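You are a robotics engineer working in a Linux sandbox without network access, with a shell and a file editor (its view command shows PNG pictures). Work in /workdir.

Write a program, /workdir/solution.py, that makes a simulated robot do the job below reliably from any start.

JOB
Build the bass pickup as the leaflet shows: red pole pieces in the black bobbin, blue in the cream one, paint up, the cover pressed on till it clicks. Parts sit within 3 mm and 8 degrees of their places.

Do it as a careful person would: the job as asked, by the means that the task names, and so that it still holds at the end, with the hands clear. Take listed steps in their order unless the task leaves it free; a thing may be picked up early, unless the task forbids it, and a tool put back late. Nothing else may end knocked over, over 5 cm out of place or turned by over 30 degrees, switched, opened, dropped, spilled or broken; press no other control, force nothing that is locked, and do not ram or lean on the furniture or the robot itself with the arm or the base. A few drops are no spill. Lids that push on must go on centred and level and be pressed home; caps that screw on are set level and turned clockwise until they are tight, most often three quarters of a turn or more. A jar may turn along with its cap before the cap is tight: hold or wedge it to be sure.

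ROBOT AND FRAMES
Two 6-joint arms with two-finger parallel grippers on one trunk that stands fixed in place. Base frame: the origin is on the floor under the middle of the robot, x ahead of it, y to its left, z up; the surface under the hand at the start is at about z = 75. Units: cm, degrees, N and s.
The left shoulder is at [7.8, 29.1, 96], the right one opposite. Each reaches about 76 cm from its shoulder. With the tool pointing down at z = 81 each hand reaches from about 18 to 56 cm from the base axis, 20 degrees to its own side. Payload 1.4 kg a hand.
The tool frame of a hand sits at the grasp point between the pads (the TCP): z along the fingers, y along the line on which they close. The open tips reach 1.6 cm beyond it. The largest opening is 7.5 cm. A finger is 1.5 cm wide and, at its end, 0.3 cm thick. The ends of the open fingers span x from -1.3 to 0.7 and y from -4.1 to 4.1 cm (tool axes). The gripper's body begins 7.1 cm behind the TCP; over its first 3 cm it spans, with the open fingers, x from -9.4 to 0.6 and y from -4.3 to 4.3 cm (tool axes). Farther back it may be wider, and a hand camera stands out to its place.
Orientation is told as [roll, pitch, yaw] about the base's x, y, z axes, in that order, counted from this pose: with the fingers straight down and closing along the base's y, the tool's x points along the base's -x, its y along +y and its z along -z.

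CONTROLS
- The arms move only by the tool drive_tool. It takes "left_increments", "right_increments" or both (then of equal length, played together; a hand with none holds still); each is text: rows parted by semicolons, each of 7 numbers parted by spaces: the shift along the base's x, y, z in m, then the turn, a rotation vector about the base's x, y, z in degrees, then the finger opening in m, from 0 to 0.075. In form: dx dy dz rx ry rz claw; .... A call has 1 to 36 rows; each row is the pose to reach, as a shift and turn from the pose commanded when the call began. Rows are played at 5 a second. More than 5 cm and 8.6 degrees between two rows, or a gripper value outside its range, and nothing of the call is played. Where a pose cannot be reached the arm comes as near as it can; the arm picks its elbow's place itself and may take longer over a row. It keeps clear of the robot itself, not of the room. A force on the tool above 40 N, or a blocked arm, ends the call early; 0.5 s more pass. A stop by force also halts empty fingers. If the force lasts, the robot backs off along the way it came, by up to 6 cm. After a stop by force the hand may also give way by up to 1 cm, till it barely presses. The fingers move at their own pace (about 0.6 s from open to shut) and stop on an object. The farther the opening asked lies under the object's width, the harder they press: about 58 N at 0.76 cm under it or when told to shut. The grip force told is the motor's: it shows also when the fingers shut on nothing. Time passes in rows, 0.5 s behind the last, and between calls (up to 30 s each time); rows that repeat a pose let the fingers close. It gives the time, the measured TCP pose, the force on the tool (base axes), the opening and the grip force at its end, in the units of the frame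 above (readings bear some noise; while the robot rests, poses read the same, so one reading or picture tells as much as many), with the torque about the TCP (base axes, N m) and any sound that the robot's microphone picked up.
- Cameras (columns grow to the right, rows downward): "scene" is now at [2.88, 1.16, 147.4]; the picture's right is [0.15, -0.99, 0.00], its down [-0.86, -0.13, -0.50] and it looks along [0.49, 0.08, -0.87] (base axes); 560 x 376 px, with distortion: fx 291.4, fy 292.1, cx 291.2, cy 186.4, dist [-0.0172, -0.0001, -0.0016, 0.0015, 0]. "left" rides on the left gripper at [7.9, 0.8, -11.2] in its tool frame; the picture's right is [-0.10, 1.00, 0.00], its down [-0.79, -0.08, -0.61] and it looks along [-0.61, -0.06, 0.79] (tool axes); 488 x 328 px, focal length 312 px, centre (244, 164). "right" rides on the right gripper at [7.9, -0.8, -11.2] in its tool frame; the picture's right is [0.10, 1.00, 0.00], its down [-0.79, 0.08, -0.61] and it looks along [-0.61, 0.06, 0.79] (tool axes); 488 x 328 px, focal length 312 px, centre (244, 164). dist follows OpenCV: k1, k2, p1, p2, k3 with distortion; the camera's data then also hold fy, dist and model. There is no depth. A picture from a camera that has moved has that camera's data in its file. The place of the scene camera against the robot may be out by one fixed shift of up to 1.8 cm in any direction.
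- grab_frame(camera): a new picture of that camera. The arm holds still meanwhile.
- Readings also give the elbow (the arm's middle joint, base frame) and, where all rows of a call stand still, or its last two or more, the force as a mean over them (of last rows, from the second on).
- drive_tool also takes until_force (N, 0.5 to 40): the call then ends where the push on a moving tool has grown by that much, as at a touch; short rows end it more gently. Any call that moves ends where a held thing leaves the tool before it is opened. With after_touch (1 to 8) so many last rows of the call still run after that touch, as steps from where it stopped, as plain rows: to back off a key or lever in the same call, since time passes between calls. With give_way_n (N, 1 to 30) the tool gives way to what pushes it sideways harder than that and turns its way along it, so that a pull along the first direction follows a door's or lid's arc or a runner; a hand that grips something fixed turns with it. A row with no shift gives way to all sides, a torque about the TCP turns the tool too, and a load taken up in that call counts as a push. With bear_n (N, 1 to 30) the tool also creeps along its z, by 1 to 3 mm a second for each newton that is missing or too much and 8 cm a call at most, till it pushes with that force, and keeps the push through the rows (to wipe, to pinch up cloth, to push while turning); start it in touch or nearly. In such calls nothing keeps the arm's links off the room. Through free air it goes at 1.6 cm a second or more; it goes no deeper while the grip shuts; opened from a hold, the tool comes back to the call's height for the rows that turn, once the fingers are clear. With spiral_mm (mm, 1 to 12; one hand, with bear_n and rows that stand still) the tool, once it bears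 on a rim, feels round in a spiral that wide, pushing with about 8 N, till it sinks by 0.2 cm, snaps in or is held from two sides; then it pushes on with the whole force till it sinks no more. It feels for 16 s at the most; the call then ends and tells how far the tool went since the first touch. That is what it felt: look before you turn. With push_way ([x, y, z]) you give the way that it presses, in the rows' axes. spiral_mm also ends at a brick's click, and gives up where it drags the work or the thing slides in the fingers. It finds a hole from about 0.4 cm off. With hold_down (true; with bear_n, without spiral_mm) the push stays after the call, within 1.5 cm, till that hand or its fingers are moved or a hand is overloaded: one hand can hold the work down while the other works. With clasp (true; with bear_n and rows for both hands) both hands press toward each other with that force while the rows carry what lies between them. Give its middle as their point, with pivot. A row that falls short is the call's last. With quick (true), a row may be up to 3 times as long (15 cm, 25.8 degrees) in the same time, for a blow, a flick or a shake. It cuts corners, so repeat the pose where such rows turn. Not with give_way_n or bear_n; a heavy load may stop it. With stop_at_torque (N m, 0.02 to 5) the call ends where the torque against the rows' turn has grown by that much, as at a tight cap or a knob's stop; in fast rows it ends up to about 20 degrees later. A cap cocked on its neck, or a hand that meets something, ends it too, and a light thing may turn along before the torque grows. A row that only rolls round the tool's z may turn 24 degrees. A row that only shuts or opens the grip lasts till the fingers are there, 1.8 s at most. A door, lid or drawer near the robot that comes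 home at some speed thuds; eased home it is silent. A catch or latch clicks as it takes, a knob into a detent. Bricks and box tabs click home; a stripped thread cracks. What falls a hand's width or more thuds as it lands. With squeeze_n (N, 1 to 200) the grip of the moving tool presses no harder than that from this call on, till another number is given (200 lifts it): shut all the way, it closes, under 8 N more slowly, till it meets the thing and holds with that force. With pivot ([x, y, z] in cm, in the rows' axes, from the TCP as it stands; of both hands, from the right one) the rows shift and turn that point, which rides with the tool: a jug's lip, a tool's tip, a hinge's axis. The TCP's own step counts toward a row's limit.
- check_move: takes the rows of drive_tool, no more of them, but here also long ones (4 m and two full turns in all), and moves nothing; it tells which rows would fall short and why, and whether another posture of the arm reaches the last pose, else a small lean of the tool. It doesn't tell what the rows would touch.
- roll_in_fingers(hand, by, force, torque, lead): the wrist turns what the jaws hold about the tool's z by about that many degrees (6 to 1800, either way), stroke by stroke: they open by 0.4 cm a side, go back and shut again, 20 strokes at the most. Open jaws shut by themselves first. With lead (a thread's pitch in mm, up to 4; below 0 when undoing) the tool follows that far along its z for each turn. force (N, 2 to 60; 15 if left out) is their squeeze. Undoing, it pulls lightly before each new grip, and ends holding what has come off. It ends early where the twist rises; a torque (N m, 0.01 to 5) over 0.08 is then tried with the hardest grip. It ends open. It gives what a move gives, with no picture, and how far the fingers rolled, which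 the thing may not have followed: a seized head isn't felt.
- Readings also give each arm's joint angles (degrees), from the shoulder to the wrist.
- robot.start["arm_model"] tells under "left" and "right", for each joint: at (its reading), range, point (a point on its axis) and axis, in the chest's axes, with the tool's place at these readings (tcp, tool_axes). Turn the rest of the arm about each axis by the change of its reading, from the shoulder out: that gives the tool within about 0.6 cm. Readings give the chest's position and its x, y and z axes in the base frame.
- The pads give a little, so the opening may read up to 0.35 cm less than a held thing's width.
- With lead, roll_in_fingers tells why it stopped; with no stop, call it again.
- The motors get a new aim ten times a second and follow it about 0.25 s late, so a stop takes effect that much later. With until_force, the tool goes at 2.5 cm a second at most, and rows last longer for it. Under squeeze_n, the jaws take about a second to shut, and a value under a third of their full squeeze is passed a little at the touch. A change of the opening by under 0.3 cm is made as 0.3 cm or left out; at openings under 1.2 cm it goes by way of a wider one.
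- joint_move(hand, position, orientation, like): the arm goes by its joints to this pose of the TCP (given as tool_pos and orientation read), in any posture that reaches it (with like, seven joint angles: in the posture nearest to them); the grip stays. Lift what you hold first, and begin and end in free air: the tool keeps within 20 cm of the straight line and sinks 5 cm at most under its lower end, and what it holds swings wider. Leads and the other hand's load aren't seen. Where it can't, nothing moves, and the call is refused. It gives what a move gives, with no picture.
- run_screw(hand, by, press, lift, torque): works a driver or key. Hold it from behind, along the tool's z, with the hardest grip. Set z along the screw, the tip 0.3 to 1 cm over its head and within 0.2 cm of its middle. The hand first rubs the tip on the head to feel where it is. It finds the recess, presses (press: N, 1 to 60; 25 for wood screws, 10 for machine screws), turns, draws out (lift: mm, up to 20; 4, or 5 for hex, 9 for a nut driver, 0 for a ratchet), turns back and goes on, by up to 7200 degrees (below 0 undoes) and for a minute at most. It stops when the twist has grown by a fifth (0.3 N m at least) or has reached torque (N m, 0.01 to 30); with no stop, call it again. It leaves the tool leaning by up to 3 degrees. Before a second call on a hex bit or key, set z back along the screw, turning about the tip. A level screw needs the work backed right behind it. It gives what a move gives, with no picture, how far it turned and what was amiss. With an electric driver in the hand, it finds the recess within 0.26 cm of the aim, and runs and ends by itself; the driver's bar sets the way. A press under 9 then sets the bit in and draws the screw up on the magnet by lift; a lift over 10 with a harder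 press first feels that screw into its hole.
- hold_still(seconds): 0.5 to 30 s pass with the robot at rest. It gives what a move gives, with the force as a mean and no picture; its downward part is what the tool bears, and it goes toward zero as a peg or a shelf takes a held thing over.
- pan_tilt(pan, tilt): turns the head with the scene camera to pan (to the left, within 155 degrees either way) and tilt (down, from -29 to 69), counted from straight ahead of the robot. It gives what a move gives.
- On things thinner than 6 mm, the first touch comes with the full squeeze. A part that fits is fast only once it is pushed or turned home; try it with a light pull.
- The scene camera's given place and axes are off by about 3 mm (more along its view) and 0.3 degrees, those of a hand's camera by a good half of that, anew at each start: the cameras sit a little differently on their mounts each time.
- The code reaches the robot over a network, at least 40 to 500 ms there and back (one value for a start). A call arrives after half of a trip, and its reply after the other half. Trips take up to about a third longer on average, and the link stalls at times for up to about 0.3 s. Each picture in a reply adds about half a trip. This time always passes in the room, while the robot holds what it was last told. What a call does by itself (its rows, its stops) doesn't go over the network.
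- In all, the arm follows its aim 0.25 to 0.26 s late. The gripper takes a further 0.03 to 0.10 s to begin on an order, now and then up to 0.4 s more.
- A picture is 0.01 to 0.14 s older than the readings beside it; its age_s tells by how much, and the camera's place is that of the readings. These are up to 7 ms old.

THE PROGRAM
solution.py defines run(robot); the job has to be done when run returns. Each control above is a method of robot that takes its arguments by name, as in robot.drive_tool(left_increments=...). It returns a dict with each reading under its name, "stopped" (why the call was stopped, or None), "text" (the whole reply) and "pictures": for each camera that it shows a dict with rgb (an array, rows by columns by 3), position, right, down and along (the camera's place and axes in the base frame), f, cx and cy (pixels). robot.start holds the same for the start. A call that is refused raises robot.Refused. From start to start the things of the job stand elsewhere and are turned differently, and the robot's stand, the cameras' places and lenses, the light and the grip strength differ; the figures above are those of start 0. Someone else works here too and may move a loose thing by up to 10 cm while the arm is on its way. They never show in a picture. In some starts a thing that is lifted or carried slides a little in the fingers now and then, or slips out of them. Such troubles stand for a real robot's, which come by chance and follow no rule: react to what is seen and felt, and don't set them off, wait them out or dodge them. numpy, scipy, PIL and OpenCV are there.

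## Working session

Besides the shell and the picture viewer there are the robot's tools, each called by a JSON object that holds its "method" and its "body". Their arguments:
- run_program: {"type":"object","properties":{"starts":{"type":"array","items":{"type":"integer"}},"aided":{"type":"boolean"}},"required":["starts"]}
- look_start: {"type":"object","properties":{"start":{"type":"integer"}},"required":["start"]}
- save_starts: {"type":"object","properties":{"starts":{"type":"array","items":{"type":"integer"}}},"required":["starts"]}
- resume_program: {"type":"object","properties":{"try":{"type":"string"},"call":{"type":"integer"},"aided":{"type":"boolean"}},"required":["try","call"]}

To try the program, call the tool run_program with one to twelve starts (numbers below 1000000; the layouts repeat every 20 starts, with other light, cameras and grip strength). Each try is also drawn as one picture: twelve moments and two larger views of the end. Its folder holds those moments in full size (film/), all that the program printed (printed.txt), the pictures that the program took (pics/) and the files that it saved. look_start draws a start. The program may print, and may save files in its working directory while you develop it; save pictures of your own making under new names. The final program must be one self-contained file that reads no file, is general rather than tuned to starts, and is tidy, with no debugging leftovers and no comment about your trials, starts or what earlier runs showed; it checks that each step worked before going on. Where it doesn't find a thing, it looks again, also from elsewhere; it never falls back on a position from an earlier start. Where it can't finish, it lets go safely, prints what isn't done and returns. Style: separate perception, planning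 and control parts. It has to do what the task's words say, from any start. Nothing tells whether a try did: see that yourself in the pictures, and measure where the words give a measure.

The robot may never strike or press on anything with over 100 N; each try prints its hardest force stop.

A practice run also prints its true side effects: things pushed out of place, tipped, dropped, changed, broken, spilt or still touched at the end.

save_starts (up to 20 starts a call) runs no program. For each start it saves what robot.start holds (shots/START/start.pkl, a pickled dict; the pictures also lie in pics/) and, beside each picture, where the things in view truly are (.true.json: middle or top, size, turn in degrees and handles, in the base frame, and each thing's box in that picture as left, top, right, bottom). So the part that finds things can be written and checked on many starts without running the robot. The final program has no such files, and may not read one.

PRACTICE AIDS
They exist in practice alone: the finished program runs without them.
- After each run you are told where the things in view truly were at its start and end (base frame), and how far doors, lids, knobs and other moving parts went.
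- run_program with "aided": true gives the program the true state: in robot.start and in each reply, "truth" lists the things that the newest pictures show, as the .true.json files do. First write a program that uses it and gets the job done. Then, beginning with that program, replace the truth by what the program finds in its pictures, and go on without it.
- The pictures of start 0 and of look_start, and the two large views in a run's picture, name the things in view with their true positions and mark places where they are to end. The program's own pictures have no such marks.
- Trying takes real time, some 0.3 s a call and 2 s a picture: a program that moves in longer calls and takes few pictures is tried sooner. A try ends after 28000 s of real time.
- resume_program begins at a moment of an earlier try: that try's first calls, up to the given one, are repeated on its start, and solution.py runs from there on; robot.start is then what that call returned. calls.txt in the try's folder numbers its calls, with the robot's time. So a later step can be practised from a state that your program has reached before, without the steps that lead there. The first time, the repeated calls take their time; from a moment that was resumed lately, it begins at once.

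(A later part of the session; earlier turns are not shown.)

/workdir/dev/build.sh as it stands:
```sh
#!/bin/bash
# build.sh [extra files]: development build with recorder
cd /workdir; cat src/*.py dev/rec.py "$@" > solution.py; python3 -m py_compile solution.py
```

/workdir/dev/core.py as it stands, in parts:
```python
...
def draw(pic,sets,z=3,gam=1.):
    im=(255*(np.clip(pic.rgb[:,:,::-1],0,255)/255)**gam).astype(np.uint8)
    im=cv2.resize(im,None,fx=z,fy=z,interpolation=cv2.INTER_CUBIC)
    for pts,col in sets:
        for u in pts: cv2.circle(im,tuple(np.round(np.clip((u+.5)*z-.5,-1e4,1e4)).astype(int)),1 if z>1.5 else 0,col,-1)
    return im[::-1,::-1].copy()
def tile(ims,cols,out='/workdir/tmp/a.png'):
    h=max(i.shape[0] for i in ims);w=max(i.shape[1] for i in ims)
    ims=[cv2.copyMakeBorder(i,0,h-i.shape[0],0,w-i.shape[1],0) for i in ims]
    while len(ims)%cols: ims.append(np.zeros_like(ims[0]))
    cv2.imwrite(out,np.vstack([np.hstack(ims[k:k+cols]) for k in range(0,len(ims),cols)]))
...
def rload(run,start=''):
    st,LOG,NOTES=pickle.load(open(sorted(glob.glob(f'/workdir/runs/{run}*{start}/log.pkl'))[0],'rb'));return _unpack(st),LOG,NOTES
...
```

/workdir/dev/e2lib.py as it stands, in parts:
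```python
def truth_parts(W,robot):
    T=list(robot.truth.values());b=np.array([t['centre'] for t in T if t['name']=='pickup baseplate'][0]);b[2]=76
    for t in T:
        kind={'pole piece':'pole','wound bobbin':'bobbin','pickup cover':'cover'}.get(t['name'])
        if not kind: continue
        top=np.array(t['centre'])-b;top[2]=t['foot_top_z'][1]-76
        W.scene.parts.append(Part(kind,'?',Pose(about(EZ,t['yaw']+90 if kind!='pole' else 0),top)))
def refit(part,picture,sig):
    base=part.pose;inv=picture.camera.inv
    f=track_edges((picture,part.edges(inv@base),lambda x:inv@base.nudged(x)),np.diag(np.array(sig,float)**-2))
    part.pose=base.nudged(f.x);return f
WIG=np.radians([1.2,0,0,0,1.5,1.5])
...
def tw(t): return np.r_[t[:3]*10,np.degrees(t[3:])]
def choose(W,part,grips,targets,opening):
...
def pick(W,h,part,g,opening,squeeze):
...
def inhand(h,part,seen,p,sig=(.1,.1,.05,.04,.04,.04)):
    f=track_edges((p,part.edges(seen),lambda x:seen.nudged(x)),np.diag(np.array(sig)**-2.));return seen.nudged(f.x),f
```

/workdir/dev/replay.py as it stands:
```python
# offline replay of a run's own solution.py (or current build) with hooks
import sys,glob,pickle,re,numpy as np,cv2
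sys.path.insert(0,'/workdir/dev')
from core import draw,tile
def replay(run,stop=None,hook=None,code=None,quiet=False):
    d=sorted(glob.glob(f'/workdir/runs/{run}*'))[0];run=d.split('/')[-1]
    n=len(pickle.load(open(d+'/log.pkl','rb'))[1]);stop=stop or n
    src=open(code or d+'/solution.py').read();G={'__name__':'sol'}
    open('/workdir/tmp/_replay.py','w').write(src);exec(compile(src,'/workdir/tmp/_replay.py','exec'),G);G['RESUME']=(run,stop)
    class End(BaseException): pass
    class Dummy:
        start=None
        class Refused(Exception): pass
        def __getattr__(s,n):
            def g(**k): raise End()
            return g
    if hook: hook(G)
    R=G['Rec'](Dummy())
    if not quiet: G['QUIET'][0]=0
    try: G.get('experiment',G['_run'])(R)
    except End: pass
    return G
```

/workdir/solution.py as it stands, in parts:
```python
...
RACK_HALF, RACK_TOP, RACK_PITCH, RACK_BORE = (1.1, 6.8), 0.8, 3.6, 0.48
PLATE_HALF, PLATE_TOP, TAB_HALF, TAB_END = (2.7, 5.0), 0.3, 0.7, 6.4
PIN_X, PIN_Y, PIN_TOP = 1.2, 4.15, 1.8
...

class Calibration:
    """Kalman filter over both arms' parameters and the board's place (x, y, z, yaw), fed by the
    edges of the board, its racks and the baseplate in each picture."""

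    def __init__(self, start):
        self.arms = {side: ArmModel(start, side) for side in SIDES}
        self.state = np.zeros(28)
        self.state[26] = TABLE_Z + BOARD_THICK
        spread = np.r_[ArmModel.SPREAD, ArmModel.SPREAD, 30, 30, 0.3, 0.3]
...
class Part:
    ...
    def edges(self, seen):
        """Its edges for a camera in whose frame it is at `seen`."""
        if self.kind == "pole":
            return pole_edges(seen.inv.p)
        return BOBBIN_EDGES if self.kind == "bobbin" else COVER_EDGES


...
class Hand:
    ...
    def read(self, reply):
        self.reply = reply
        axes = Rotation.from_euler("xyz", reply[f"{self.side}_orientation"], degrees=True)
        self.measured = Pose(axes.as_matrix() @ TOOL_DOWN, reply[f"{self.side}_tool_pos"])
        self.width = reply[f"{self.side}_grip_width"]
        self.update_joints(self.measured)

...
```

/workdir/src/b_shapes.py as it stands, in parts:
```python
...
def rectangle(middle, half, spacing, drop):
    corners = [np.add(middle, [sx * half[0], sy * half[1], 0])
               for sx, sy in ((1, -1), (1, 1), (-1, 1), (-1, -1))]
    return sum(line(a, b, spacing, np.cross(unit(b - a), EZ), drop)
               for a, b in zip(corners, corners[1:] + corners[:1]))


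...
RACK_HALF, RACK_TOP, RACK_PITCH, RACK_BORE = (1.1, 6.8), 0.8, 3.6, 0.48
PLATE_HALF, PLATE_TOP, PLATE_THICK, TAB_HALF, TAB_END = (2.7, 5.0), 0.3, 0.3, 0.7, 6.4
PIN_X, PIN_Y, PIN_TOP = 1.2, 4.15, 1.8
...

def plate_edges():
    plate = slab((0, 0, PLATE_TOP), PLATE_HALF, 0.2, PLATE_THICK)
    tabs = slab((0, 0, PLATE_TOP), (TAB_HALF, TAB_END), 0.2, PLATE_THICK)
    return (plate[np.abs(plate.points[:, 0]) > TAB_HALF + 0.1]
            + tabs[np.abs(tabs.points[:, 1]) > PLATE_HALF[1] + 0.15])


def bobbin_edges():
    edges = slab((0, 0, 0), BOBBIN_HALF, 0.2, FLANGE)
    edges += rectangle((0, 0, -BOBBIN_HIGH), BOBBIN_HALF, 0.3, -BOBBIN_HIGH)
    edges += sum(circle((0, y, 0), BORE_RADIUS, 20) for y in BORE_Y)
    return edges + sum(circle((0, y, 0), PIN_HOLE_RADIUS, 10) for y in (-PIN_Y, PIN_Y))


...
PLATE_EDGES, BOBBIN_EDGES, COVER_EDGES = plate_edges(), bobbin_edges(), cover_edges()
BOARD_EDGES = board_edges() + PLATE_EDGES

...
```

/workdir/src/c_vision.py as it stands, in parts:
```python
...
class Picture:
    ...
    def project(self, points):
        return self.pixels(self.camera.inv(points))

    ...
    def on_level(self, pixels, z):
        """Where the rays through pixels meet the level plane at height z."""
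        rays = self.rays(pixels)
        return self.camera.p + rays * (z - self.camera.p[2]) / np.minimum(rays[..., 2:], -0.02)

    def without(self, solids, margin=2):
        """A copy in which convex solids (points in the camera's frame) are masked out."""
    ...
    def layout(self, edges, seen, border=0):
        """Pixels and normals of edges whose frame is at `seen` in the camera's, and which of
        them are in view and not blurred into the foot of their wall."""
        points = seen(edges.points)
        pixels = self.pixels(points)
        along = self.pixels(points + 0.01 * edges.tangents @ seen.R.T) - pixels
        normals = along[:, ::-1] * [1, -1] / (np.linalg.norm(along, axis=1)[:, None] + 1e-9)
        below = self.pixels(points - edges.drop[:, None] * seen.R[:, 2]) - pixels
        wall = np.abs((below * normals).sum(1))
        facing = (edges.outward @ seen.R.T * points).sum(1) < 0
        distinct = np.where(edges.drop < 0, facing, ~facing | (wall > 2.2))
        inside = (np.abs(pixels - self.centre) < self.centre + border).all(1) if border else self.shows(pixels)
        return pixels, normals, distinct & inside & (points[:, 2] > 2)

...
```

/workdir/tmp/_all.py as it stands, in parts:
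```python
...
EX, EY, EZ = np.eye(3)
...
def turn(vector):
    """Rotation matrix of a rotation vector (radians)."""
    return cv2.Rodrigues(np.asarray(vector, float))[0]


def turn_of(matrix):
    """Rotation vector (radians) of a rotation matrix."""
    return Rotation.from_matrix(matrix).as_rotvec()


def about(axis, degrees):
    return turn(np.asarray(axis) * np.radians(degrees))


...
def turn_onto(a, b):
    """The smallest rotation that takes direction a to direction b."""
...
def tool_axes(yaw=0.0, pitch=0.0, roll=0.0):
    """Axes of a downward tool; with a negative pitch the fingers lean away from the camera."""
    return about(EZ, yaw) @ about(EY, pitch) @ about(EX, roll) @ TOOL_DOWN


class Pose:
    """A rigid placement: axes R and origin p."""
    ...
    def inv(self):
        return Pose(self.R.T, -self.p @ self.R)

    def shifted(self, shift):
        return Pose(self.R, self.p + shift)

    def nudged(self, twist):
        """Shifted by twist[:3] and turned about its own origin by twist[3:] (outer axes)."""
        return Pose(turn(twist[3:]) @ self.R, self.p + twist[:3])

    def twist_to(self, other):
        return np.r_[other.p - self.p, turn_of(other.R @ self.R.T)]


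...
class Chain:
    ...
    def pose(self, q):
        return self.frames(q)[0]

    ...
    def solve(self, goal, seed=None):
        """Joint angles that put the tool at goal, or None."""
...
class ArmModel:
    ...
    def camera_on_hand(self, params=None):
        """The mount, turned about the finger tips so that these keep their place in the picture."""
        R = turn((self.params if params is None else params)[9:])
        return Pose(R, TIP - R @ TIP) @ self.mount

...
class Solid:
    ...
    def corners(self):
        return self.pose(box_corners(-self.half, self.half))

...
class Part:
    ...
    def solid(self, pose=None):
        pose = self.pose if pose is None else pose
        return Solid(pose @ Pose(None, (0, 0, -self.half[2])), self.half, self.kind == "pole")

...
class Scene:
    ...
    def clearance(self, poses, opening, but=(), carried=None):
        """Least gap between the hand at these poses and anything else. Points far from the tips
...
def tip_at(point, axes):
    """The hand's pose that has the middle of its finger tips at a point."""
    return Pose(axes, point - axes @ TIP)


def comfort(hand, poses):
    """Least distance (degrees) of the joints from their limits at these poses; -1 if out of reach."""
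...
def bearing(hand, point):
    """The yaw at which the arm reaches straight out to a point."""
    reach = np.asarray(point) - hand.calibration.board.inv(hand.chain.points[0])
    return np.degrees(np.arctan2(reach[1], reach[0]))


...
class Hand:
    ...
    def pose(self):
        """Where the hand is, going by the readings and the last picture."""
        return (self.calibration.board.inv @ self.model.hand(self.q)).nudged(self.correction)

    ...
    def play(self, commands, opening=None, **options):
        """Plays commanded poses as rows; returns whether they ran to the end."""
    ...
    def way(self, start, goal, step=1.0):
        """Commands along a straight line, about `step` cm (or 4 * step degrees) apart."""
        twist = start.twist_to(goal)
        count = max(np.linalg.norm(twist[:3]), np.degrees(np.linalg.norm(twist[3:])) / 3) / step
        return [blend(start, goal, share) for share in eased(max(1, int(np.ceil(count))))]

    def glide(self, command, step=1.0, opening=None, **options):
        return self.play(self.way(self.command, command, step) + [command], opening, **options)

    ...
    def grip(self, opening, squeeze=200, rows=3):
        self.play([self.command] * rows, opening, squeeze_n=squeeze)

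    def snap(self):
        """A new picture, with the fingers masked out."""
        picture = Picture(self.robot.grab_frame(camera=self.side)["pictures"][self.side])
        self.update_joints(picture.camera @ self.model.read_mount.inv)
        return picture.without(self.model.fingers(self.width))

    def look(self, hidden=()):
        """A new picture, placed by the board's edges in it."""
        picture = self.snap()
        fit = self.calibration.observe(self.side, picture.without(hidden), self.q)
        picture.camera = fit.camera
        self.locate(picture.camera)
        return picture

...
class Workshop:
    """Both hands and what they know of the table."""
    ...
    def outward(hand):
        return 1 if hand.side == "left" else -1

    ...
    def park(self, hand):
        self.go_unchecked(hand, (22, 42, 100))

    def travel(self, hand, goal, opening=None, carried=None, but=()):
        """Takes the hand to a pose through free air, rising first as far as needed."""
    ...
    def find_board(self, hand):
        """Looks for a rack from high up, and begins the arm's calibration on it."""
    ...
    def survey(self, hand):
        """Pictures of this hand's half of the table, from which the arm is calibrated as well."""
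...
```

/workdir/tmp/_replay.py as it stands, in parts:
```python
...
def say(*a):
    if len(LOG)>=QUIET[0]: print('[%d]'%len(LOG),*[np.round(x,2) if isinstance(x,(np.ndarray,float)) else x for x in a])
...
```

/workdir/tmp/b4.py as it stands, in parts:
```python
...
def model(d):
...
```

View /workdir/tmp/a.png

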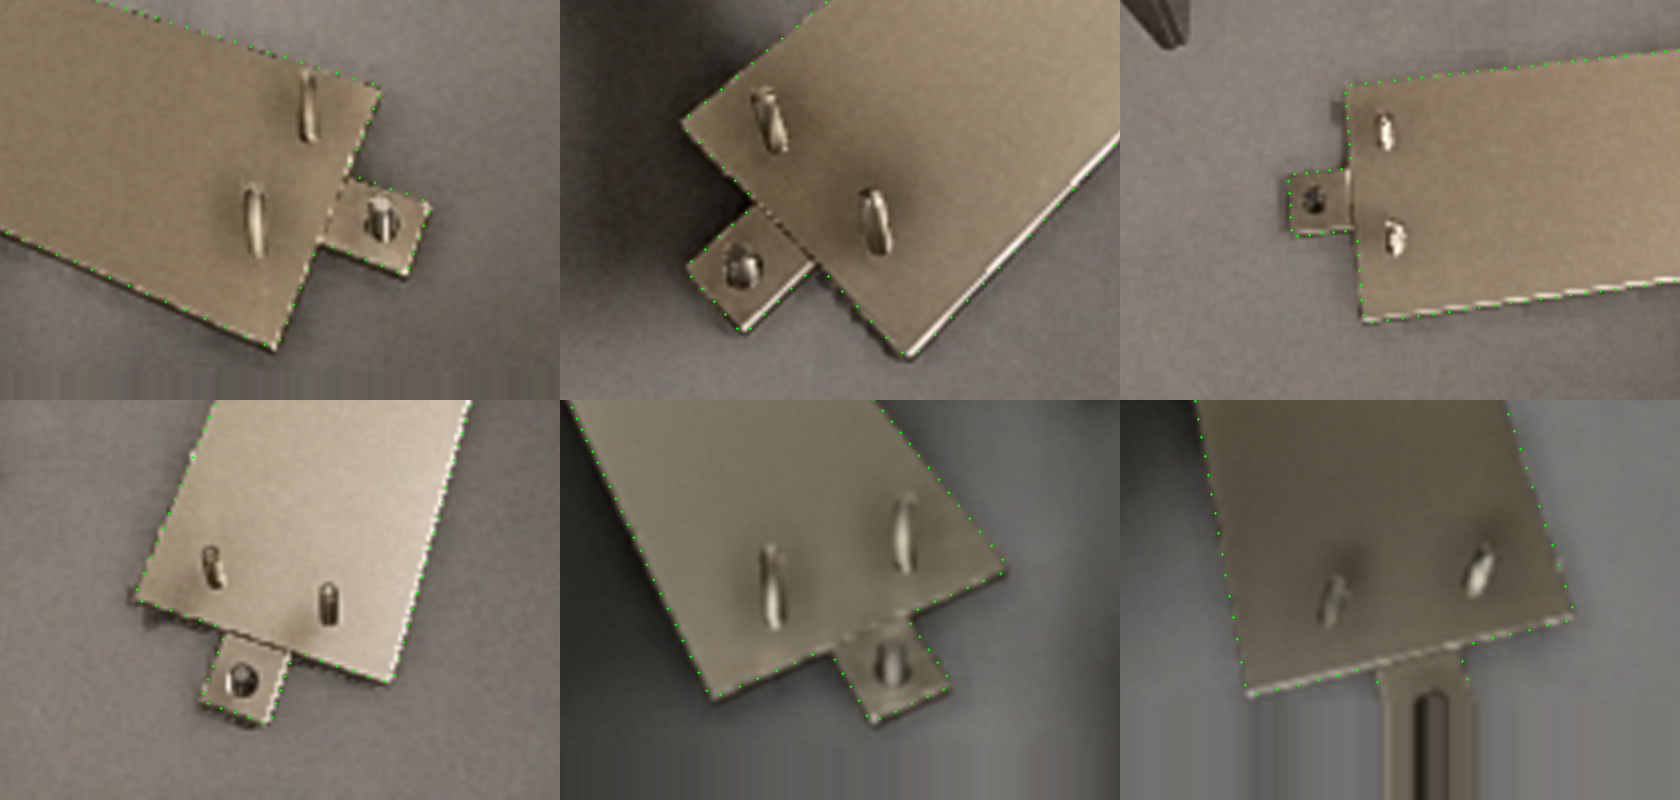

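```bash
cd /workdir; python3 - <<'E'
s=open('src/b_shapes.py').read()
a=s.index('def plate_edges');b=s.index('def bobbin_edges')
s=s[:a]+'''def plate_edges():
    plate, tabs = (rectangle((0, 0, PLATE_TOP), half, 0.2, 0) + rectangle((0, 0, 0), half, 0.4, -PLATE_TOP)
                   for half in (PLATE_HALF, (TAB_HALF, TAB_END)))
    return (plate[np.abs(plate.points[:, 0]) > TAB_HALF + 0.1]
            + tabs[np.abs(tabs.points[:, 1]) > PLATE_HALF[1] + 0.15])


'''+s[b:]
s=s.replace("PLATE_HALF, PLATE_TOP, PLATE_THICK, TAB_HALF, TAB_END = (2.7, 5.0), 0.3, 0.3, 0.7, 6.4","PLATE_HALF, PLATE_TOP, TAB_HALF, TAB_END = (2.7, 5.0), 0.3, 0.7, 6.4")
open('src/b_shapes.py','w').write(s)
s=open('src/c_vision.py').read()
s=s.replace("distinct = np.where(edges.drop < 0, facing, ~facing | (wall > 2.2))","distinct = np.where(facing, (wall > 2.2) | (edges.drop == 0), edges.drop >= 0)")
open('src/c_vision.py','w').write(s)
E
dev/build.sh dev/e2lib.py dev/e3.py
cat > tmp/r1.py <<'E'
import sys; sys.path.insert(0,'dev')
from replay import *
ims=[]
def hook(G):
    ob=G['Calibration'].observe
    def obs(s,side,p,q,guess=None):
        f=ob(s,side,p,q,guess);n=len(G['LOG'])
        if n>44: print('   obs',n,f.matched,f.shown,np.degrees(f.x[16:]).round(2))
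        if n in (56,80,88,116):
            u,_,ok=p.layout(G['BOARD_EDGES'],f.camera.inv);ims.append(draw(p,[(u[ok],(0,255,0))],z=1.8,gam=.7))
        return f
    G['Calibration'].observe=obs
replay('012',hook=hook,code='solution.py');tile(ims,2)
E
python3 tmp/r1.py | grep -v differs | cut -c1-75 | sed 's/  */ /g' | paste - - | tail -42
```

```text
[44] left 1.34 [ 6.2 16.5 1.2]	 obs 46 119 123 [-0.06 -0.02 -0.02 -0.06 -0. -0.31]
[46] hover 178 203 [ 0.04 -0.03 0. -0. 0. -0. ]	 obs 48 72 75 [-0.06 -0.04 -0.01 0.02 0.07 -0.19]
[48] pick err [ 0.02 -2.64 -1.08 -0.76 -0.03 0.44] 158 211	 obs 50 65 68 [-0.13 -0.04 -0.01 0.01 0.1 -0.21]
[50] pick err [-0.78 -0.25 0.57 -0.04 0.16 -0.35] 160 211	[51] width 2.28 17.3 []
 obs 52 66 70 [-0.08 -0.02 -0.01 -0. 0.05 -0.13]	[52] held 125 166 [ 0.16 -0.11 -1.09 -0.16 0.01 0.16]
[54] inhand 136 166 [ 0.11 -0.17 0.44 -0.37 -0.27 -0.2 ]	 obs 56 114 116 [ 0.11 0.17 0.08 -0.11 0.1 -0.01]
 obs 58 119 126 [-0.14 0.13 0.15 0.15 0.2 -0.05]	[58] place err [ 0.61 -6.58 -2.08 -1.22 0.05 -0.74] 134 166 [ 0.59 1.85 
 obs 60 121 122 [-0.09 0.11 0.14 0.15 0.26 -0.05]	[60] place err [ 0.27 -2.71 1.2 -0.33 -0.14 -0.22] 133 167 [-0.03 4.75 
 obs 62 122 124 [-0.11 0.08 0.11 0.13 0.22 -0.07]	[62] place err [-0.36 -3.02 0.39 0.12 0.1 -0.1 ] 135 167 [0.77 7.62 2.
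 obs 64 124 126 [-0.07 0.07 0.1 0.09 0.21 -0.05]	[64] place err [-0.41 -2.47 -0.87 0.02 -0.2 -0.22] 137 167 [ 1.06 10.56 
 obs 66 123 125 [-0.08 0.08 0.08 0.06 0.2 -0.06]	[66] place err [ 0.29 -2.55 0.06 0.13 -0.05 0.09] 138 167 [ 0.85 12.93 
 obs 68 125 127 [-0.08 0.07 0.09 0.09 0.2 -0.09]	[68] place err [ 0.44 -3.62 0.84 0.2 -0.17 0.05] 136 167 [ 0.22 16.29 
 obs 70 117 124 [-0.15 0.01 0.05 0.1 0.15 -0.06]	[70] touch [-0.92 4.62 15.25 -0.37 0.36 0.19] lag [-0.48 16.89 3.92] [-
 obs 72 119 123 [-0.12 -0.07 0.04 0.18 0.16 -0.05]	[72] push [-0.9 4.68 14.56 -1.1 0.4 0.25] lag [-0.38 17.29 6.42] 
 obs 74 117 124 [-0.07 0.02 0.05 0.08 0.15 -0.03]	[74] touch [ 0.18 2.93 14.6 -1.24 0.37 0.01] lag [ 0.08 19.39 3.42] [1
 obs 76 120 123 [-0.06 -0.05 0.02 0.12 0.18 -0.07]	[76] push [ 0.15 2.87 14.54 -1.29 0.34 0.02] lag [ 0.08 19.59 6.62] 
 obs 78 117 121 [-0.06 0.02 0.07 0.11 0.16 -0.01]	[78] touch [ 0.36 3.01 14.92 -0.83 0.47 -0.03] lag [ 0.43 21.63 3.72] [0
 obs 80 118 121 [-0.05 -0.04 0.03 0.11 0.2 -0.05]	[80] push [ 0.26 3.04 14.48 -1.26 0.35 -0.08] lag [ 0.33 21.93 6.72] 
 obs 82 118 122 [-0.08 0.02 0.06 0.12 0.16 0. ]	[82] touch [-0.08 3.74 14.96 -0.75 0.49 -0.02] lag [-0.09 24.54 3.82] [-
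 obs 84 114 122 [-0.06 -0.03 0.03 0.11 0.15 -0.02]	[84] push [-0.15 3.87 14.41 -1.36 0.24 -0.07] lag [ 0.11 24.74 6.62] 
 obs 86 118 120 [-0.05 0.05 0.05 0.05 0.08 -0.03]	[86] touch [ 0.24 3.29 14.47 -1.16 0.06 -0.08] lag [ 0.45 27.43 3.22] [-
 obs 88 113 120 [-0.05 -0.03 0.02 0.1 0.1 0.01]	[88] push [ 0.21 3.38 14.4 -1.31 -0.17 -0.02] lag [ 0.15 27.23 6.32] 
 obs 90 117 121 [-0.03 0.03 0.06 0.12 0.1 0.01]	[90] touch [-0.21 3.39 14.87 -0.65 -0.21 -0.03] lag [ 0.14 29.87 3.42] [-
 obs 92 114 120 [-0.07 -0.04 0.04 0.16 0.05 0.04]	[92] push [-0.14 3.83 14.44 -1.26 -0.13 -0.04] lag [ 0.34 30.47 6.32] 
 obs 94 115 120 [-0.04 0.03 0.05 0.08 0.1 0.03]	[94] touch [ 0.55 2.95 14.59 -1.2 0.56 0.3 ] lag [ 0.87 31.88 3.12] [1
 obs 96 117 120 [-0.04 -0.04 0.05 0.18 0.11 0.05]	[96] push [ 0.59 2.97 14.59 -1.22 0.6 0.33] lag [ 0.67 31.98 5.92] 
 obs 98 114 120 [-0.06 0.05 0.07 0.11 0.14 -0. ]	[98] touch [-0.25 3.07 14.99 -0.88 0.43 -0.15] lag [ 0.43 34.33 3.02] [2
 obs 100 111 120 [-0.02 -0.07 0.04 0.21 0.1 0.06]	[100] push [-0.22 3.14 14.6 -1.2 0.43 -0.18] lag [ 0.23 34.53 6.02]
 obs 102 115 120 [-0.05 0.02 0.05 0.09 0.13 0. ]	[102] touch [ 0.43 3.79 14.77 -1.18 0.19 0.13] lag [ 0.22 37.52 2.92] [
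 obs 104 115 120 [-0.03 -0.02 0.04 0.14 0.06 0.04]	[104] push [ 0.46 3.83 14.68 -1.24 0.19 0.16] lag [ 0.32 37.22 6.12]Traceback (most recent call last):
  File "/workdir/tmp/r1.py", line 13, in <module>
    replay('012',hook=hook,code='solution.py');tile(ims,2)
    ~~~~~~^^^^^^^^^^^^^^^^^^^^^^^^^^^^^^^^^^^^
  File "/workdir/dev/replay.py", line 20, in replay
    try: G.get('experiment',G['_run'])(R)
         ~~~~~~~~~~~~~~~~~~~~~~~~~~~~~^^^
  File "/workdir/tmp/_replay.py", line 1145, in experiment
    rows=[h.command.shifted(EZ*1.0),h.command.shifted(EZ*2.0)]+[h.chain.pose(q+WIG)]*2+[up]*2+[c.shifted(EZ*z) for z in (1.1,.7,.4,.2,0,0)]
                                                                             ~^~~~
TypeError: unsupported operand type(s) for +: 'NoneType' and 'float'
```

View /workdir/tmp/a.png

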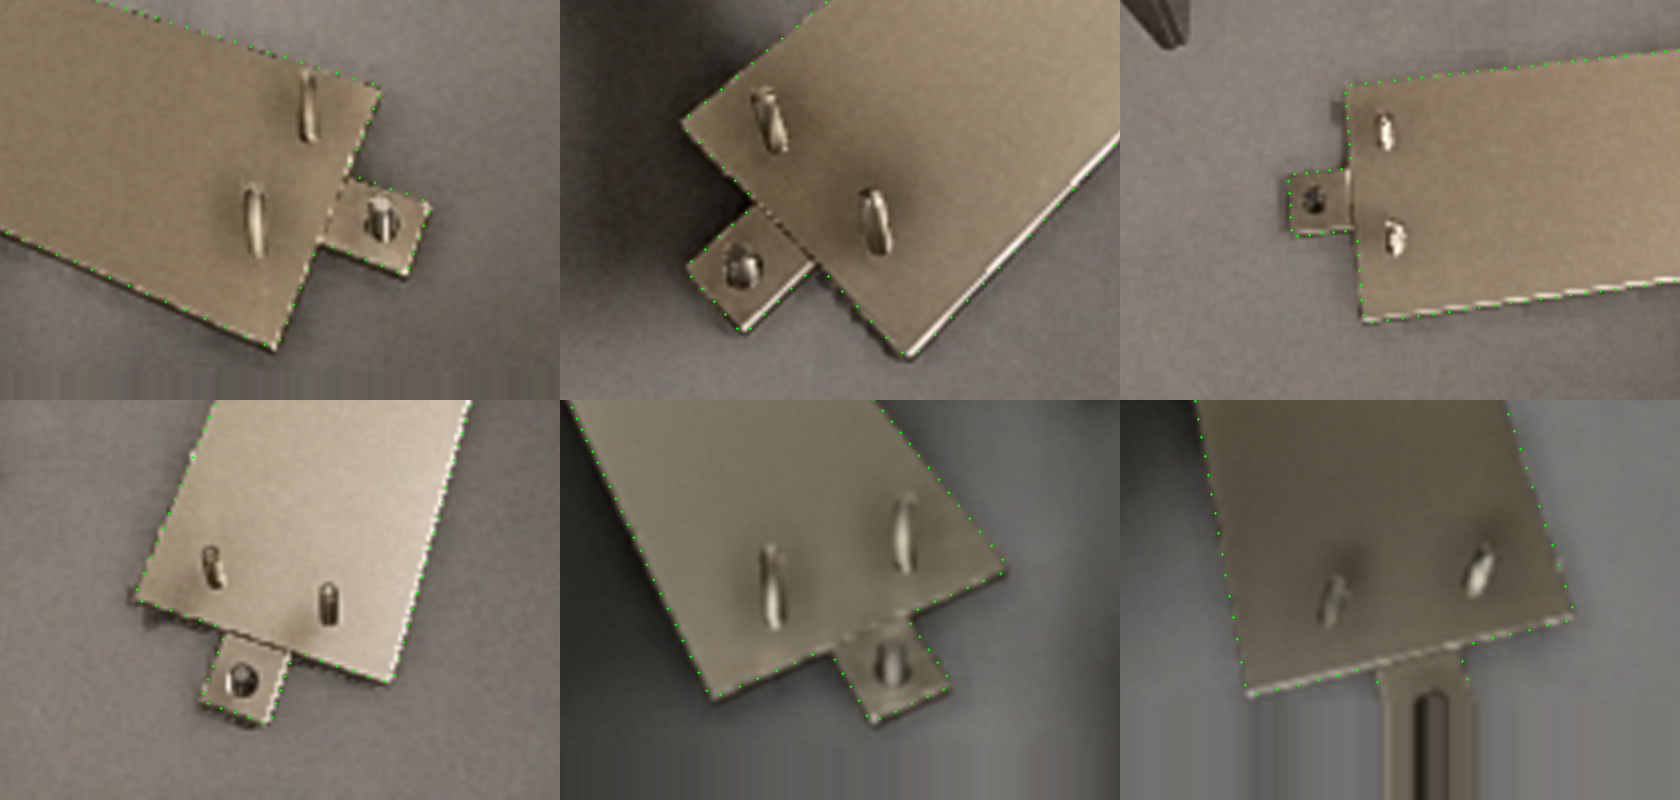

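```bash
cd /workdir; cat >> dev/e2lib.py <<'E'
def peck_rows(h,c,lift=2.0):
    up=c.shifted(EZ*1.6);q=h.chain.solve(up,h.q)
    rows=h.way(h.command,h.command.shifted(EZ*max(0,up.p[2]+.3-h.command.p[2])),1.)
    return rows+[h.chain.pose(q+WIG)]*2+[up]*2+[c.shifted(EZ*z) for z in (1.1,.7,.4,.2,0,0)]
def place_bobbin(W,part,k):
    grips=[(tip_at(np.array([0,0,-.8+.55*abs(np.sin(np.radians(pi)))]),tool_axes(yaw,pi)),abs(pi)*.3) for yaw in (90,-90) for pi in (0,-10,-20,10)]
    T=[Pose(about(EZ,a),(1.2-2.4*k,0,1.5)) for a in (0,180)]
    s,h,g,t=choose(W,part,grips,T,3.6);say(h.side,s,part.pose.p)
    for o in W.hands:
        if o is not h: W.park(o)
    seen=pick(W,h,part,g,3.6,20)
    p=h.snap();seen,f=inhand(h,part,seen,p)
    H=lambda:(h.model.camera_on_hand()@seen)
    W.travel(h,t.shifted(EZ*3.0)@H().inv,but=[part])
    def st(tag):
        nonlocal seen
        r=h.reply;p=h.look([part.solid(seen).corners()]);seen,f=inhand(h,part,seen,p,(.03,.03,.03,.02,.02,.02));e=tw(t.twist_to(p.camera@seen))
        say(tag,e,'lag',tw(h.command.twist_to(h.measured))[:3]);return e
    e=st('above');c=h.command.nudged(np.r_[-e[:3]/10+[0,0,1.7],-np.radians(e[3:])])
    h.play(peck_rows(h,c));e=st('trial');c=c.nudged(np.r_[-e[:3]/10+[0,0,1.3],-np.radians(e[3:])])
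    for it in range(14):
        h.play(peck_rows(h,c));e=st('touch')
        h.play([c.shifted(-EZ*z) for z in (.2,.4,.4)]);e2=st('   push')
        if e2[2]<12.5: break
        c=c.nudged(np.r_[-e[:2]/10,0,-np.radians(e[3:])]*.8)
    h.glide(h.command.shifted(-EZ*(e2[2]/10-(.9 if k else 0.1))),.3);st('down')
    h.grip(2.9);h.glide(h.command.shifted(EZ*3));p=h.look();part.pose=t;f=refit(part,p,[.1,.1,.3,.05,.05,.02]);say('final',tw(f.x),f.matched,f.shown)
def bobbins(robot):
    W=Workshop(robot);C=W.calibration
    for h in W.hands: W.park(h)
    for h in W.hands: W.find_board(h);W.survey(h);W.park(h)
    truth_parts(W,robot)
    B=[p for p in W.scene.parts if p.kind=='bobbin']
    for k,part in enumerate(B): place_bobbin(W,part,k)
    return W,B
E
cat > dev/e4.py <<'E'
def experiment(robot):
    W,B=bobbins(robot)
E
dev/build.sh dev/e2lib.py dev/e4.py
```

```text
(no output)
```

{"method": "run_program", "body": {"starts": [10], "aided": true}}

```text
start 10: the program ran to its end; ended at 160 s after 92 calls; force stops 0; side effects: none; picture: runs/013_start10/film.png
truly, at the start (base frame, cm): wound bobbin middle [50.4, 19.5, 76.6], turned -90.0 degrees; pole piece middle [36.3, 17.5, 77.0], turned 175.0 degrees; pole piece middle [49.3, 28.8, 77.0], turned -75.0 degrees; pole piece middle [47.4, 18.2, 77.0], turned -148.0 degrees; pole piece middle [51.5, 6.5, 77.0], turned 56.0 degrees; wound bobbin middle [43.5, 26.9, 76.6], turned -115.0 degrees; pole piece middle [32.5, -20.6, 76.1], turned 45.0 degrees; pole piece middle [50.6, 2.9, 77.0], turned 107.0 degrees; pole piece middle [39.5, -28.4, 76.1], turned -104.0 degrees; pole piece middle [48.2, -22.9, 77.0], turned 30.0 degrees; pickup cover middle [48.2, -13.5, 77.0], turned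 -90.0 degrees; pickup baseplate middle [44.2, 3.0, 76.9], turned -90.0 degrees; pickup work board middle [44.2, 3.0, 75.9], turned -90.0 degrees; paper roll middle [62.5, 20.5, 77.8], turned 180.0 degrees; pickup leaflet middle [65.0, -14.5, 88.1], turned -89.0 degrees; staple strip middle [63.0, 29.0, 75.5], turned -90.0 degrees
truly, at the end (base frame, cm): wound bobbin middle [45.4, 3.0, 76.8], turned -90.0 degrees; pole piece middle [36.3, 17.5, 77.0], turned 175.0 degrees; pole piece middle [49.3, 28.8, 77.0], turned -75.0 degrees; pole piece middle [47.4, 18.2, 77.0], turned -148.0 degrees; pole piece middle [51.5, 6.5, 77.0], turned 56.0 degrees; wound bobbin middle [43.0, 3.0, 76.8], turned 90.0 degrees; pole piece middle [32.5, -20.6, 76.1], turned 45.0 degrees; pole piece middle [50.6, 2.9, 77.0], turned 107.0 degrees; pole piece middle [39.5, -28.4, 76.1], turned -104.0 degrees; pole piece middle [48.2, -22.9, 77.0], turned 30.0 degrees; pickup cover middle [48.2, -13.5, 77.0], turned -90.0 degrees; pickup baseplate middle [44.2, 3.0, 76.9], turned -90.0 degrees; pickup work board middle [44.2, 3.0, 75.9], turned -90.0 degrees; paper roll middle [62.5, 20.5, 77.8], turned 180.0 degrees; pickup leaflet middle [65.0, -14.5, 88.1], turned -89.0 degrees; paper ream middle [55.8, 4.1, 42.2], turned -91.0 degrees
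truly, parts that move: adding machine three key slides from 0 (shut) to 3 (open) mm: -0 at the start, -0 to -0 on the way, -0 at the end; adding machine plus key slides from 0 (shut) to 3 (open) mm: -0 at the start, -0 to -0 on the way, -0 at the end
[44] left 1.41 [ 6.2 16.5  1.2]
[47] hover 181 204 [ 0.03 -0.02  0.   -0.    0.   -0.  ]
[49]  pick err [-1.59 -2.13  0.51 -0.82  0.6   0.11] 160 211
[51]  pick err [-0.68  0.45 -0.28  0.21 -0.06 -0.01] 153 211
[52] width 2.28 17.2 []
[53] held 122 167 [ 0.88 -0.16 -0.22 -0.63  0.11 -0.03]
[57] above [ 0.05 -2.4  28.75 -0.79  0.16 -0.74] lag [ 0.57 -2.28  0.88]
[59] trial [-0.33  6.04 19.33  1.14 -0.21  1.14] lag [-0.29  1.11  2.53]
[61] touch [ 0.03 -1.34 12.48  0.08  0.13  0.07] lag [0.08 0.96 2.36]
[63]    push [-0.27 -0.01  9.11  0.13  0.23  0.13] lag [-0.22  1.06  2.96]
[65] down [ 0.18 -0.66  0.2  -0.25  0.08  0.13] lag [0.28 0.66 2.47]
[68] final [ 0.17 -0.1  -1.13 -1.34 -1.2   0.05] 182 211
[68] left 0.0 [-0.7 23.9  1.2]
[71] hover 202 211 [-0.01  0.04  0.    0.   -0.    0.01]
[73]  pick err [-3.42 -0.89 -2.33 -0.01  0.78 -0.98] 192 211
[75]  pick err [-0.6  -0.1  -0.28 -0.1   0.12 -0.02] 192 211
[76] width 2.28 17.2 []
[77] held 152 167 [-0.36  0.07  0.01  0.09 -0.6   0.07]
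[81] above [ 0.83 -1.29 29.95 -0.61  0.66  0.61] lag [-0.57 -2.21  0.87]
[83] trial [-0.9   3.47 19.21  1.47  0.33 -0.24] lag [-0.64  0.6   2.81]
[85] touch [-0.2   0.43 12.25  0.29  0.31 -0.1 ] lag [-0.74  1.07  2.03]
[87]    push [ 0.1   0.6   9.76  0.38  0.46 -0.01] lag [-0.44  0.77  3.13]
[89] down [0.11 0.66 9.79 0.43 0.59 0.01] lag [-0.34  1.07  3.59]
[92] final [0.16 1.13 1.15 0.33 0.18 0.08] 195 211
```

```bash
cd /workdir; python3 - <<'E'
import sys; sys.path.insert(0,'dev')
from core import *
st,LOG,N=rload('013');print([t for t in LOG[-1][2]['truth'] if 'bobbin' in t['name']])
E
cat >> dev/e2lib.py <<'E'
def pole_grips():
    return [(tip_at(np.array([0,0,-.9+.55*abs(np.sin(np.radians(pi)))]),tool_axes(yaw,pi)),abs(pi)*.3) for yaw in range(0,360,20) for pi in (0,-10,-20)]
def place_pole(W,part,bob,y,tries=12,hold=False,tilt=0):
    part.pose=Pose(None,part.pose.p)
    t0=bob.pose((0,y*np.sign(bob.pose.R[1,1]),.9))
    best=None
    for h in W.hands:
      for pi in (0,-10,-20):
        G=lambda yaw:tip_at(np.array([0,0,-.9+.55*abs(np.sin(np.radians(pi)))]),tool_axes(yaw,pi))
        def bestyaw(p,op):
            o=[]
            for dy in range(-80,81,20):
                yaw=bearing(h,p)+dy;pk=Pose(None,p)@G(yaw);c=comfort(h,[pk,pk.shifted(EZ*3.5)])
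                if c>5 and W.scene.clearance([pk,pk.shifted(EZ)],op,[part])>.12: o.append((max(0,25-c)+abs(dy)*.1,yaw))
            return min(o) if o else (1e3,0)
        a,b=bestyaw(part.pose.p,2.0),bestyaw(t0+EZ*.5,1.3);s=a[0]+b[0]-pi*.3
        if best is None or s<best[0]: best=(s,h,G(a[1]),b[1]-a[1],pi)
    s,h,g,dyaw,pi=best;say(h.side,s,pi,part.pose.p)
    for o in W.hands:
        if o is not h and np.linalg.norm(o.command.p-[22,42*W.outward(o),100])>1: o.glide(o.command.shifted(EZ*5),2);W.park(o)
    seen=pick(W,h,part,g,2.0,15)
    H=lambda:(h.model.camera_on_hand()@seen)
    t=Pose(about(EZ,dyaw),t0)
    W.travel(h,t.shifted(EZ*2.7)@H().inv,but=[part])
    def st(tag):
        nonlocal seen
        others=[o.solid().corners() for o in W.scene.parts if o.fitted]
        own=part.solid(seen).corners()
        p=h.look([own]);pm=p.without([own]+[p.camera.inv(c) for c in others],1)
        base=bob.pose;f2=refit(bob,pm,[.05,.05,.03,.005,.005,.01]);hole=bob.pose((0,y*np.sign(bob.pose.R[1,1]),0));bob.pose=base
        seen,f=inhand(h,part,seen,p,(.02,.02,.02,.02,.02,.02));P=p.camera@seen;foot=P((0,0,-2.1));d=foot-hole
        ray=p.on_level(p.project(foot),hole[2])-hole
        e=np.r_[d*10,np.degrees(turn_of(turn_onto(EZ,P.R[:,2])))]
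        say(tag,e[:5],'ray',ray[:2]*10,f.matched,f.shown,f2.matched,f2.shown,'lag %.1f'%tw(h.command.twist_to(h.measured))[2]);return e,h.pose.inv(foot)
    def fix(c,e,foot,z,gain=1):
        R=turn(-np.radians(e[3:])*gain);pv=c(foot)
        return Pose(R@c.R,pv+R@(c.p-pv)+np.r_[-e[:2]/10*gain,0 if z is None else z-e[2]/10])
    e,foot=st('above');c=fix(h.command,e,foot,.2)
    h.play(peck_rows(h,c));e,foot=st('trial');c=fix(c,e,foot,-.2)
    n=0
    for it in range(tries):
        h.play(peck_rows(h,c));e,foot=st('touch')
        h.play([c.shifted(-EZ*z) for z in (.2,.4,.4)]);e2,_=st('   push')
        n+=e2[2]<-2.5
        if e2[2]<-2.5 and not hold: break
        c=fix(c,e,foot,None,.7)
    say('successes',n,'of',it+1)
    if e2[2]<-2.5:
        h.glide(h.command.shifted(-EZ*.4),.3);st('down');h.grip(1.5);h.glide(h.command.shifted(EZ*3));p=h.look();part.pose=t;part.fitted=True
E
cat > dev/e4.py <<'E'
def experiment(robot):
    W,B=bobbins(robot)
    P=[p for p in W.scene.parts if p.kind=='pole']
    place_pole(W,P[0],B[0],.95,hold=True,tries=14)
RESUME=('013_start10',92)
E
dev/build.sh dev/e2lib.py dev/e4.py
```

```text
[{'name': 'wound bobbin', 'centre': [45.4, 3.0, 76.8], 'size': [9.2, 2.3, 1.2], 'yaw': -90.0, 'tilt': 0, 'foot_top_z': [76.2, 77.4]}, {'name': 'wound bobbin', 'centre': [43.0, 3.0, 76.8], 'size': [9.2, 2.3, 1.2], 'yaw': 90.0, 'tilt': 0, 'foot_top_z': [76.2, 77.4]}]
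```

{"method": "resume_program", "body": {"try": "013_start10", "call": 92}}

```text
start 10: the program ran to its end; ended at 274 s after 69 calls; force stops 0; side effects: bp red1 is still touched; picture: runs/014_start10/film.png
truly, at the start (base frame, cm): wound bobbin middle [50.4, 19.5, 76.6], turned -90.0 degrees; pole piece middle [36.3, 17.5, 77.0], turned 175.0 degrees; pole piece middle [49.3, 28.8, 77.0], turned -75.0 degrees; pole piece middle [47.4, 18.2, 77.0], turned -148.0 degrees; pole piece middle [51.5, 6.5, 77.0], turned 56.0 degrees; wound bobbin middle [43.5, 26.9, 76.6], turned -115.0 degrees; pole piece middle [32.5, -20.6, 76.1], turned 45.0 degrees; pole piece middle [50.6, 2.9, 77.0], turned 107.0 degrees; pole piece middle [39.5, -28.4, 76.1], turned -104.0 degrees; pole piece middle [48.2, -22.9, 77.0], turned 30.0 degrees; pickup cover middle [48.2, -13.5, 77.0], turned -90.0 degrees; pickup baseplate middle [44.2, 3.0, 76.9], turned -90.0 degrees; pickup work board middle [44.2, 3.0, 75.9], turned -90.0 degrees; paper roll middle [62.5, 20.5, 77.8], turned 180.0 degrees; pickup leaflet middle [65.0, -14.5, 88.1], turned -89.0 degrees; staple strip middle [63.0, 29.0, 75.5], turned -90.0 degrees
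truly, at the end (base frame, cm): wound bobbin middle [45.5, 3.0, 76.8], turned -90.0 degrees; pole piece middle [45.4, 4.1, 78.5], turned 161.0 degrees; pole piece middle [49.3, 28.8, 77.0], turned -75.0 degrees; pole piece middle [47.4, 18.2, 77.0], turned -148.0 degrees; pole piece middle [51.5, 6.5, 77.0], turned 56.0 degrees; wound bobbin middle [43.0, 3.0, 76.8], turned 90.0 degrees; pole piece middle [32.5, -20.6, 76.1], turned 45.0 degrees; pole piece middle [50.6, 2.9, 77.0], turned 107.0 degrees; pole piece middle [39.5, -28.4, 76.1], turned -104.0 degrees; pole piece middle [48.2, -22.9, 77.0], turned 30.0 degrees; pickup cover middle [48.2, -13.5, 77.0], turned -90.0 degrees; pickup baseplate middle [44.2, 3.0, 76.9], turned -90.0 degrees; pickup work board middle [44.2, 3.0, 75.9], turned -90.0 degrees; pickup leaflet middle [65.0, -14.5, 88.1], turned -89.0 degrees; paper ream middle [55.8, 4.1, 42.2], turned -91.0 degrees; pencil middle [69.0, 37.5, 75.3], turned -90.0 degrees
truly, parts that move: adding machine three key slides from 0 (shut) to 3 (open) mm: -0 at the start, -0 to -0 on the way, -0 at the end; adding machine plus key slides from 0 (shut) to 3 (open) mm: -0 at the start, -0 to -0 on the way, -0 at the end
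-0.82] ray [11.92 -8.19] 16 24 126 183 lag 2.3
[105] trial [-1.79  2.61  2.82  0.84  0.74] ray [-0.18  1.35] 14 24 82 140 lag 1.9
[107] touch [ 0.82 -0.48 -1.92  0.32 -0.19] ray [-0.32  0.42] 13 23 86 142 lag 2.7
[109]    push [-0.03 -0.31 -6.57  0.27  0.14] ray [-3.9   2.75] 14 25 72 133 lag 2.0
[111] touch [-1.65  0.98 -0.07 -0.3   0.02] ray [-1.69  1.01] 20 25 86 138 lag 3.9
[113]    push [-0.78  0.26 -0.7  -0.9  -0.28] ray [-1.2   0.59] 16 25 83 139 lag 6.6
[115] touch [ 0.75 -0.9  -1.93 -0.48 -0.35] ray [-0.39  0.  ] 15 25 80 140 lag 2.4
[117]    push [ 1.15 -1.18 -5.37 -0.34 -0.18] ray [-2.    1.33] 9 25 76 136 lag 2.8
[119] touch [ 0.74 -0.52 -2.17 -0.06 -0.6 ] ray [-0.52  0.48] 17 24 80 138 lag 2.2
[121]    push [ 0.87 -0.55 -5.45  0.07 -0.91] ray [-2.34  1.98] 13 24 79 136 lag 2.7
[123] touch [-0.96  1.07 -0.61  0.4  -0.07] ray [-1.32  1.35] 15 23 87 137 lag 3.3
[125]    push [-0.81  0.82 -0.73  0.26  0.04] ray [-1.23  1.16] 17 25 81 136 lag 6.5
[127] touch [-1.22  0.14 -0.49  0.18  0.53] ray [-1.5   0.37] 18 25 79 137 lag 3.4
[129]    push [-1.05  0.   -0.55 -0.03  0.57] ray [-1.37  0.26] 17 25 79 137 lag 6.6
[131] touch [-0.16 -0.81 -0.93 -0.05  0.67] ray [-0.69 -0.37] 15 25 79 138 lag 3.1
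[133]    push [-0.03 -0.91 -0.89 -0.06  0.69] ray [-0.55 -0.49] 14 24 79 137 lag 6.4
[135] touch [ 0.51  0.3  -0.82 -0.07  0.55] ray [0.03 0.68] 17 25 91 143 lag 3.5
[137]    push [ 0.58  0.17 -0.96  0.05  0.74] ray [0.01 0.62] 13 25 87 143 lag 6.4
[139] touch [ 0.31 -0.61 -1.18  0.05  0.71] ray [-0.39 -0.05] 16 25 83 141 lag 3.3
[141]    push [ 0.32 -0.85 -5.53  0.34  0.76] ray [-2.98  1.75] 9 24 74 136 lag 2.5
[143] touch [-0.18  1.16 -0.64 -0.04 -0.08] ray [-0.57  1.46] 18 25 81 140 lag 3.6
[145]    push [-0.05  1.12 -0.66  0.01 -0.12] ray [-0.46  1.44] 17 24 85 141 lag 6.5
[147] touch [ 0.49 -0.15 -1.59  0.35 -0.55] ray [-0.48  0.59] 18 24 86 142 lag 2.6
[149]    push [ 0.74 -0.77 -5.55  0.61 -0.36] ray [-2.66  1.83] 10 23 69 136 lag 2.8
[151] touch [ 0.12 -0.78 -1.32  0.18  0.1 ] ray [-0.68 -0.15] 15 24 81 139 lag 3.4
[153]    push [ 0.38 -0.75 -5.59 -0.07  0.46] ray [-3.01  1.94] 14 24 75 136 lag 2.6
[155] touch [-0.5   0.33 -0.61  0.19  0.17] ray [-0.87  0.63] 19 24 83 138 lag 3.6
[157]    push [-0.21  0.27 -0.75  0.14 -0.  ] ray [-0.66  0.63] 19 24 79 139 lag 6.8
[159] touch [-0.11  0.53 -0.73  0.12 -0.3 ] ray [-0.55  0.89] 20 24 83 140 lag 3.4
[161]    push [-0.01  0.5  -0.79  0.23 -0.36] ray [-0.5   0.88] 18 23 79 140 lag 6.5
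[161] successes 6 of 14
```

```bash
cd /workdir; cat > tmp/r1.py <<'E'
import sys; sys.path.insert(0,'dev')
from replay import *
ims=[];L={}
def hook(G):
    old=G['inhand'];rf=G['refit']
    def refit(part,p,s):
        f=rf(part,p,s);L['b']=(p,part.edges(p.camera.inv@part.pose),p.camera.inv@part.pose);return f
    G['refit']=refit
    def ih(h,part,seen,p,*a):
        s,f=old(h,part,seen,p,*a)
        if len(G['LOG']) in (103,107,109,111,135,159):
            u,n,ok=p.layout(part.edges(s),s);pm,E,sb=L['b'];u2,n2,ok2=pm.layout(E,sb)
            im=draw(p,[(u[ok],(0,255,0)),(u2[ok2],(255,0,255))],z=5,gam=.6);ims.append(im[800:1400,920:1520])
        return s,f
    G['inhand']=ih
replay('014',hook=hook,quiet=True);tile(ims,3)
E
python3 tmp/r1.py >/dev/null
```

```text
(no output)
```

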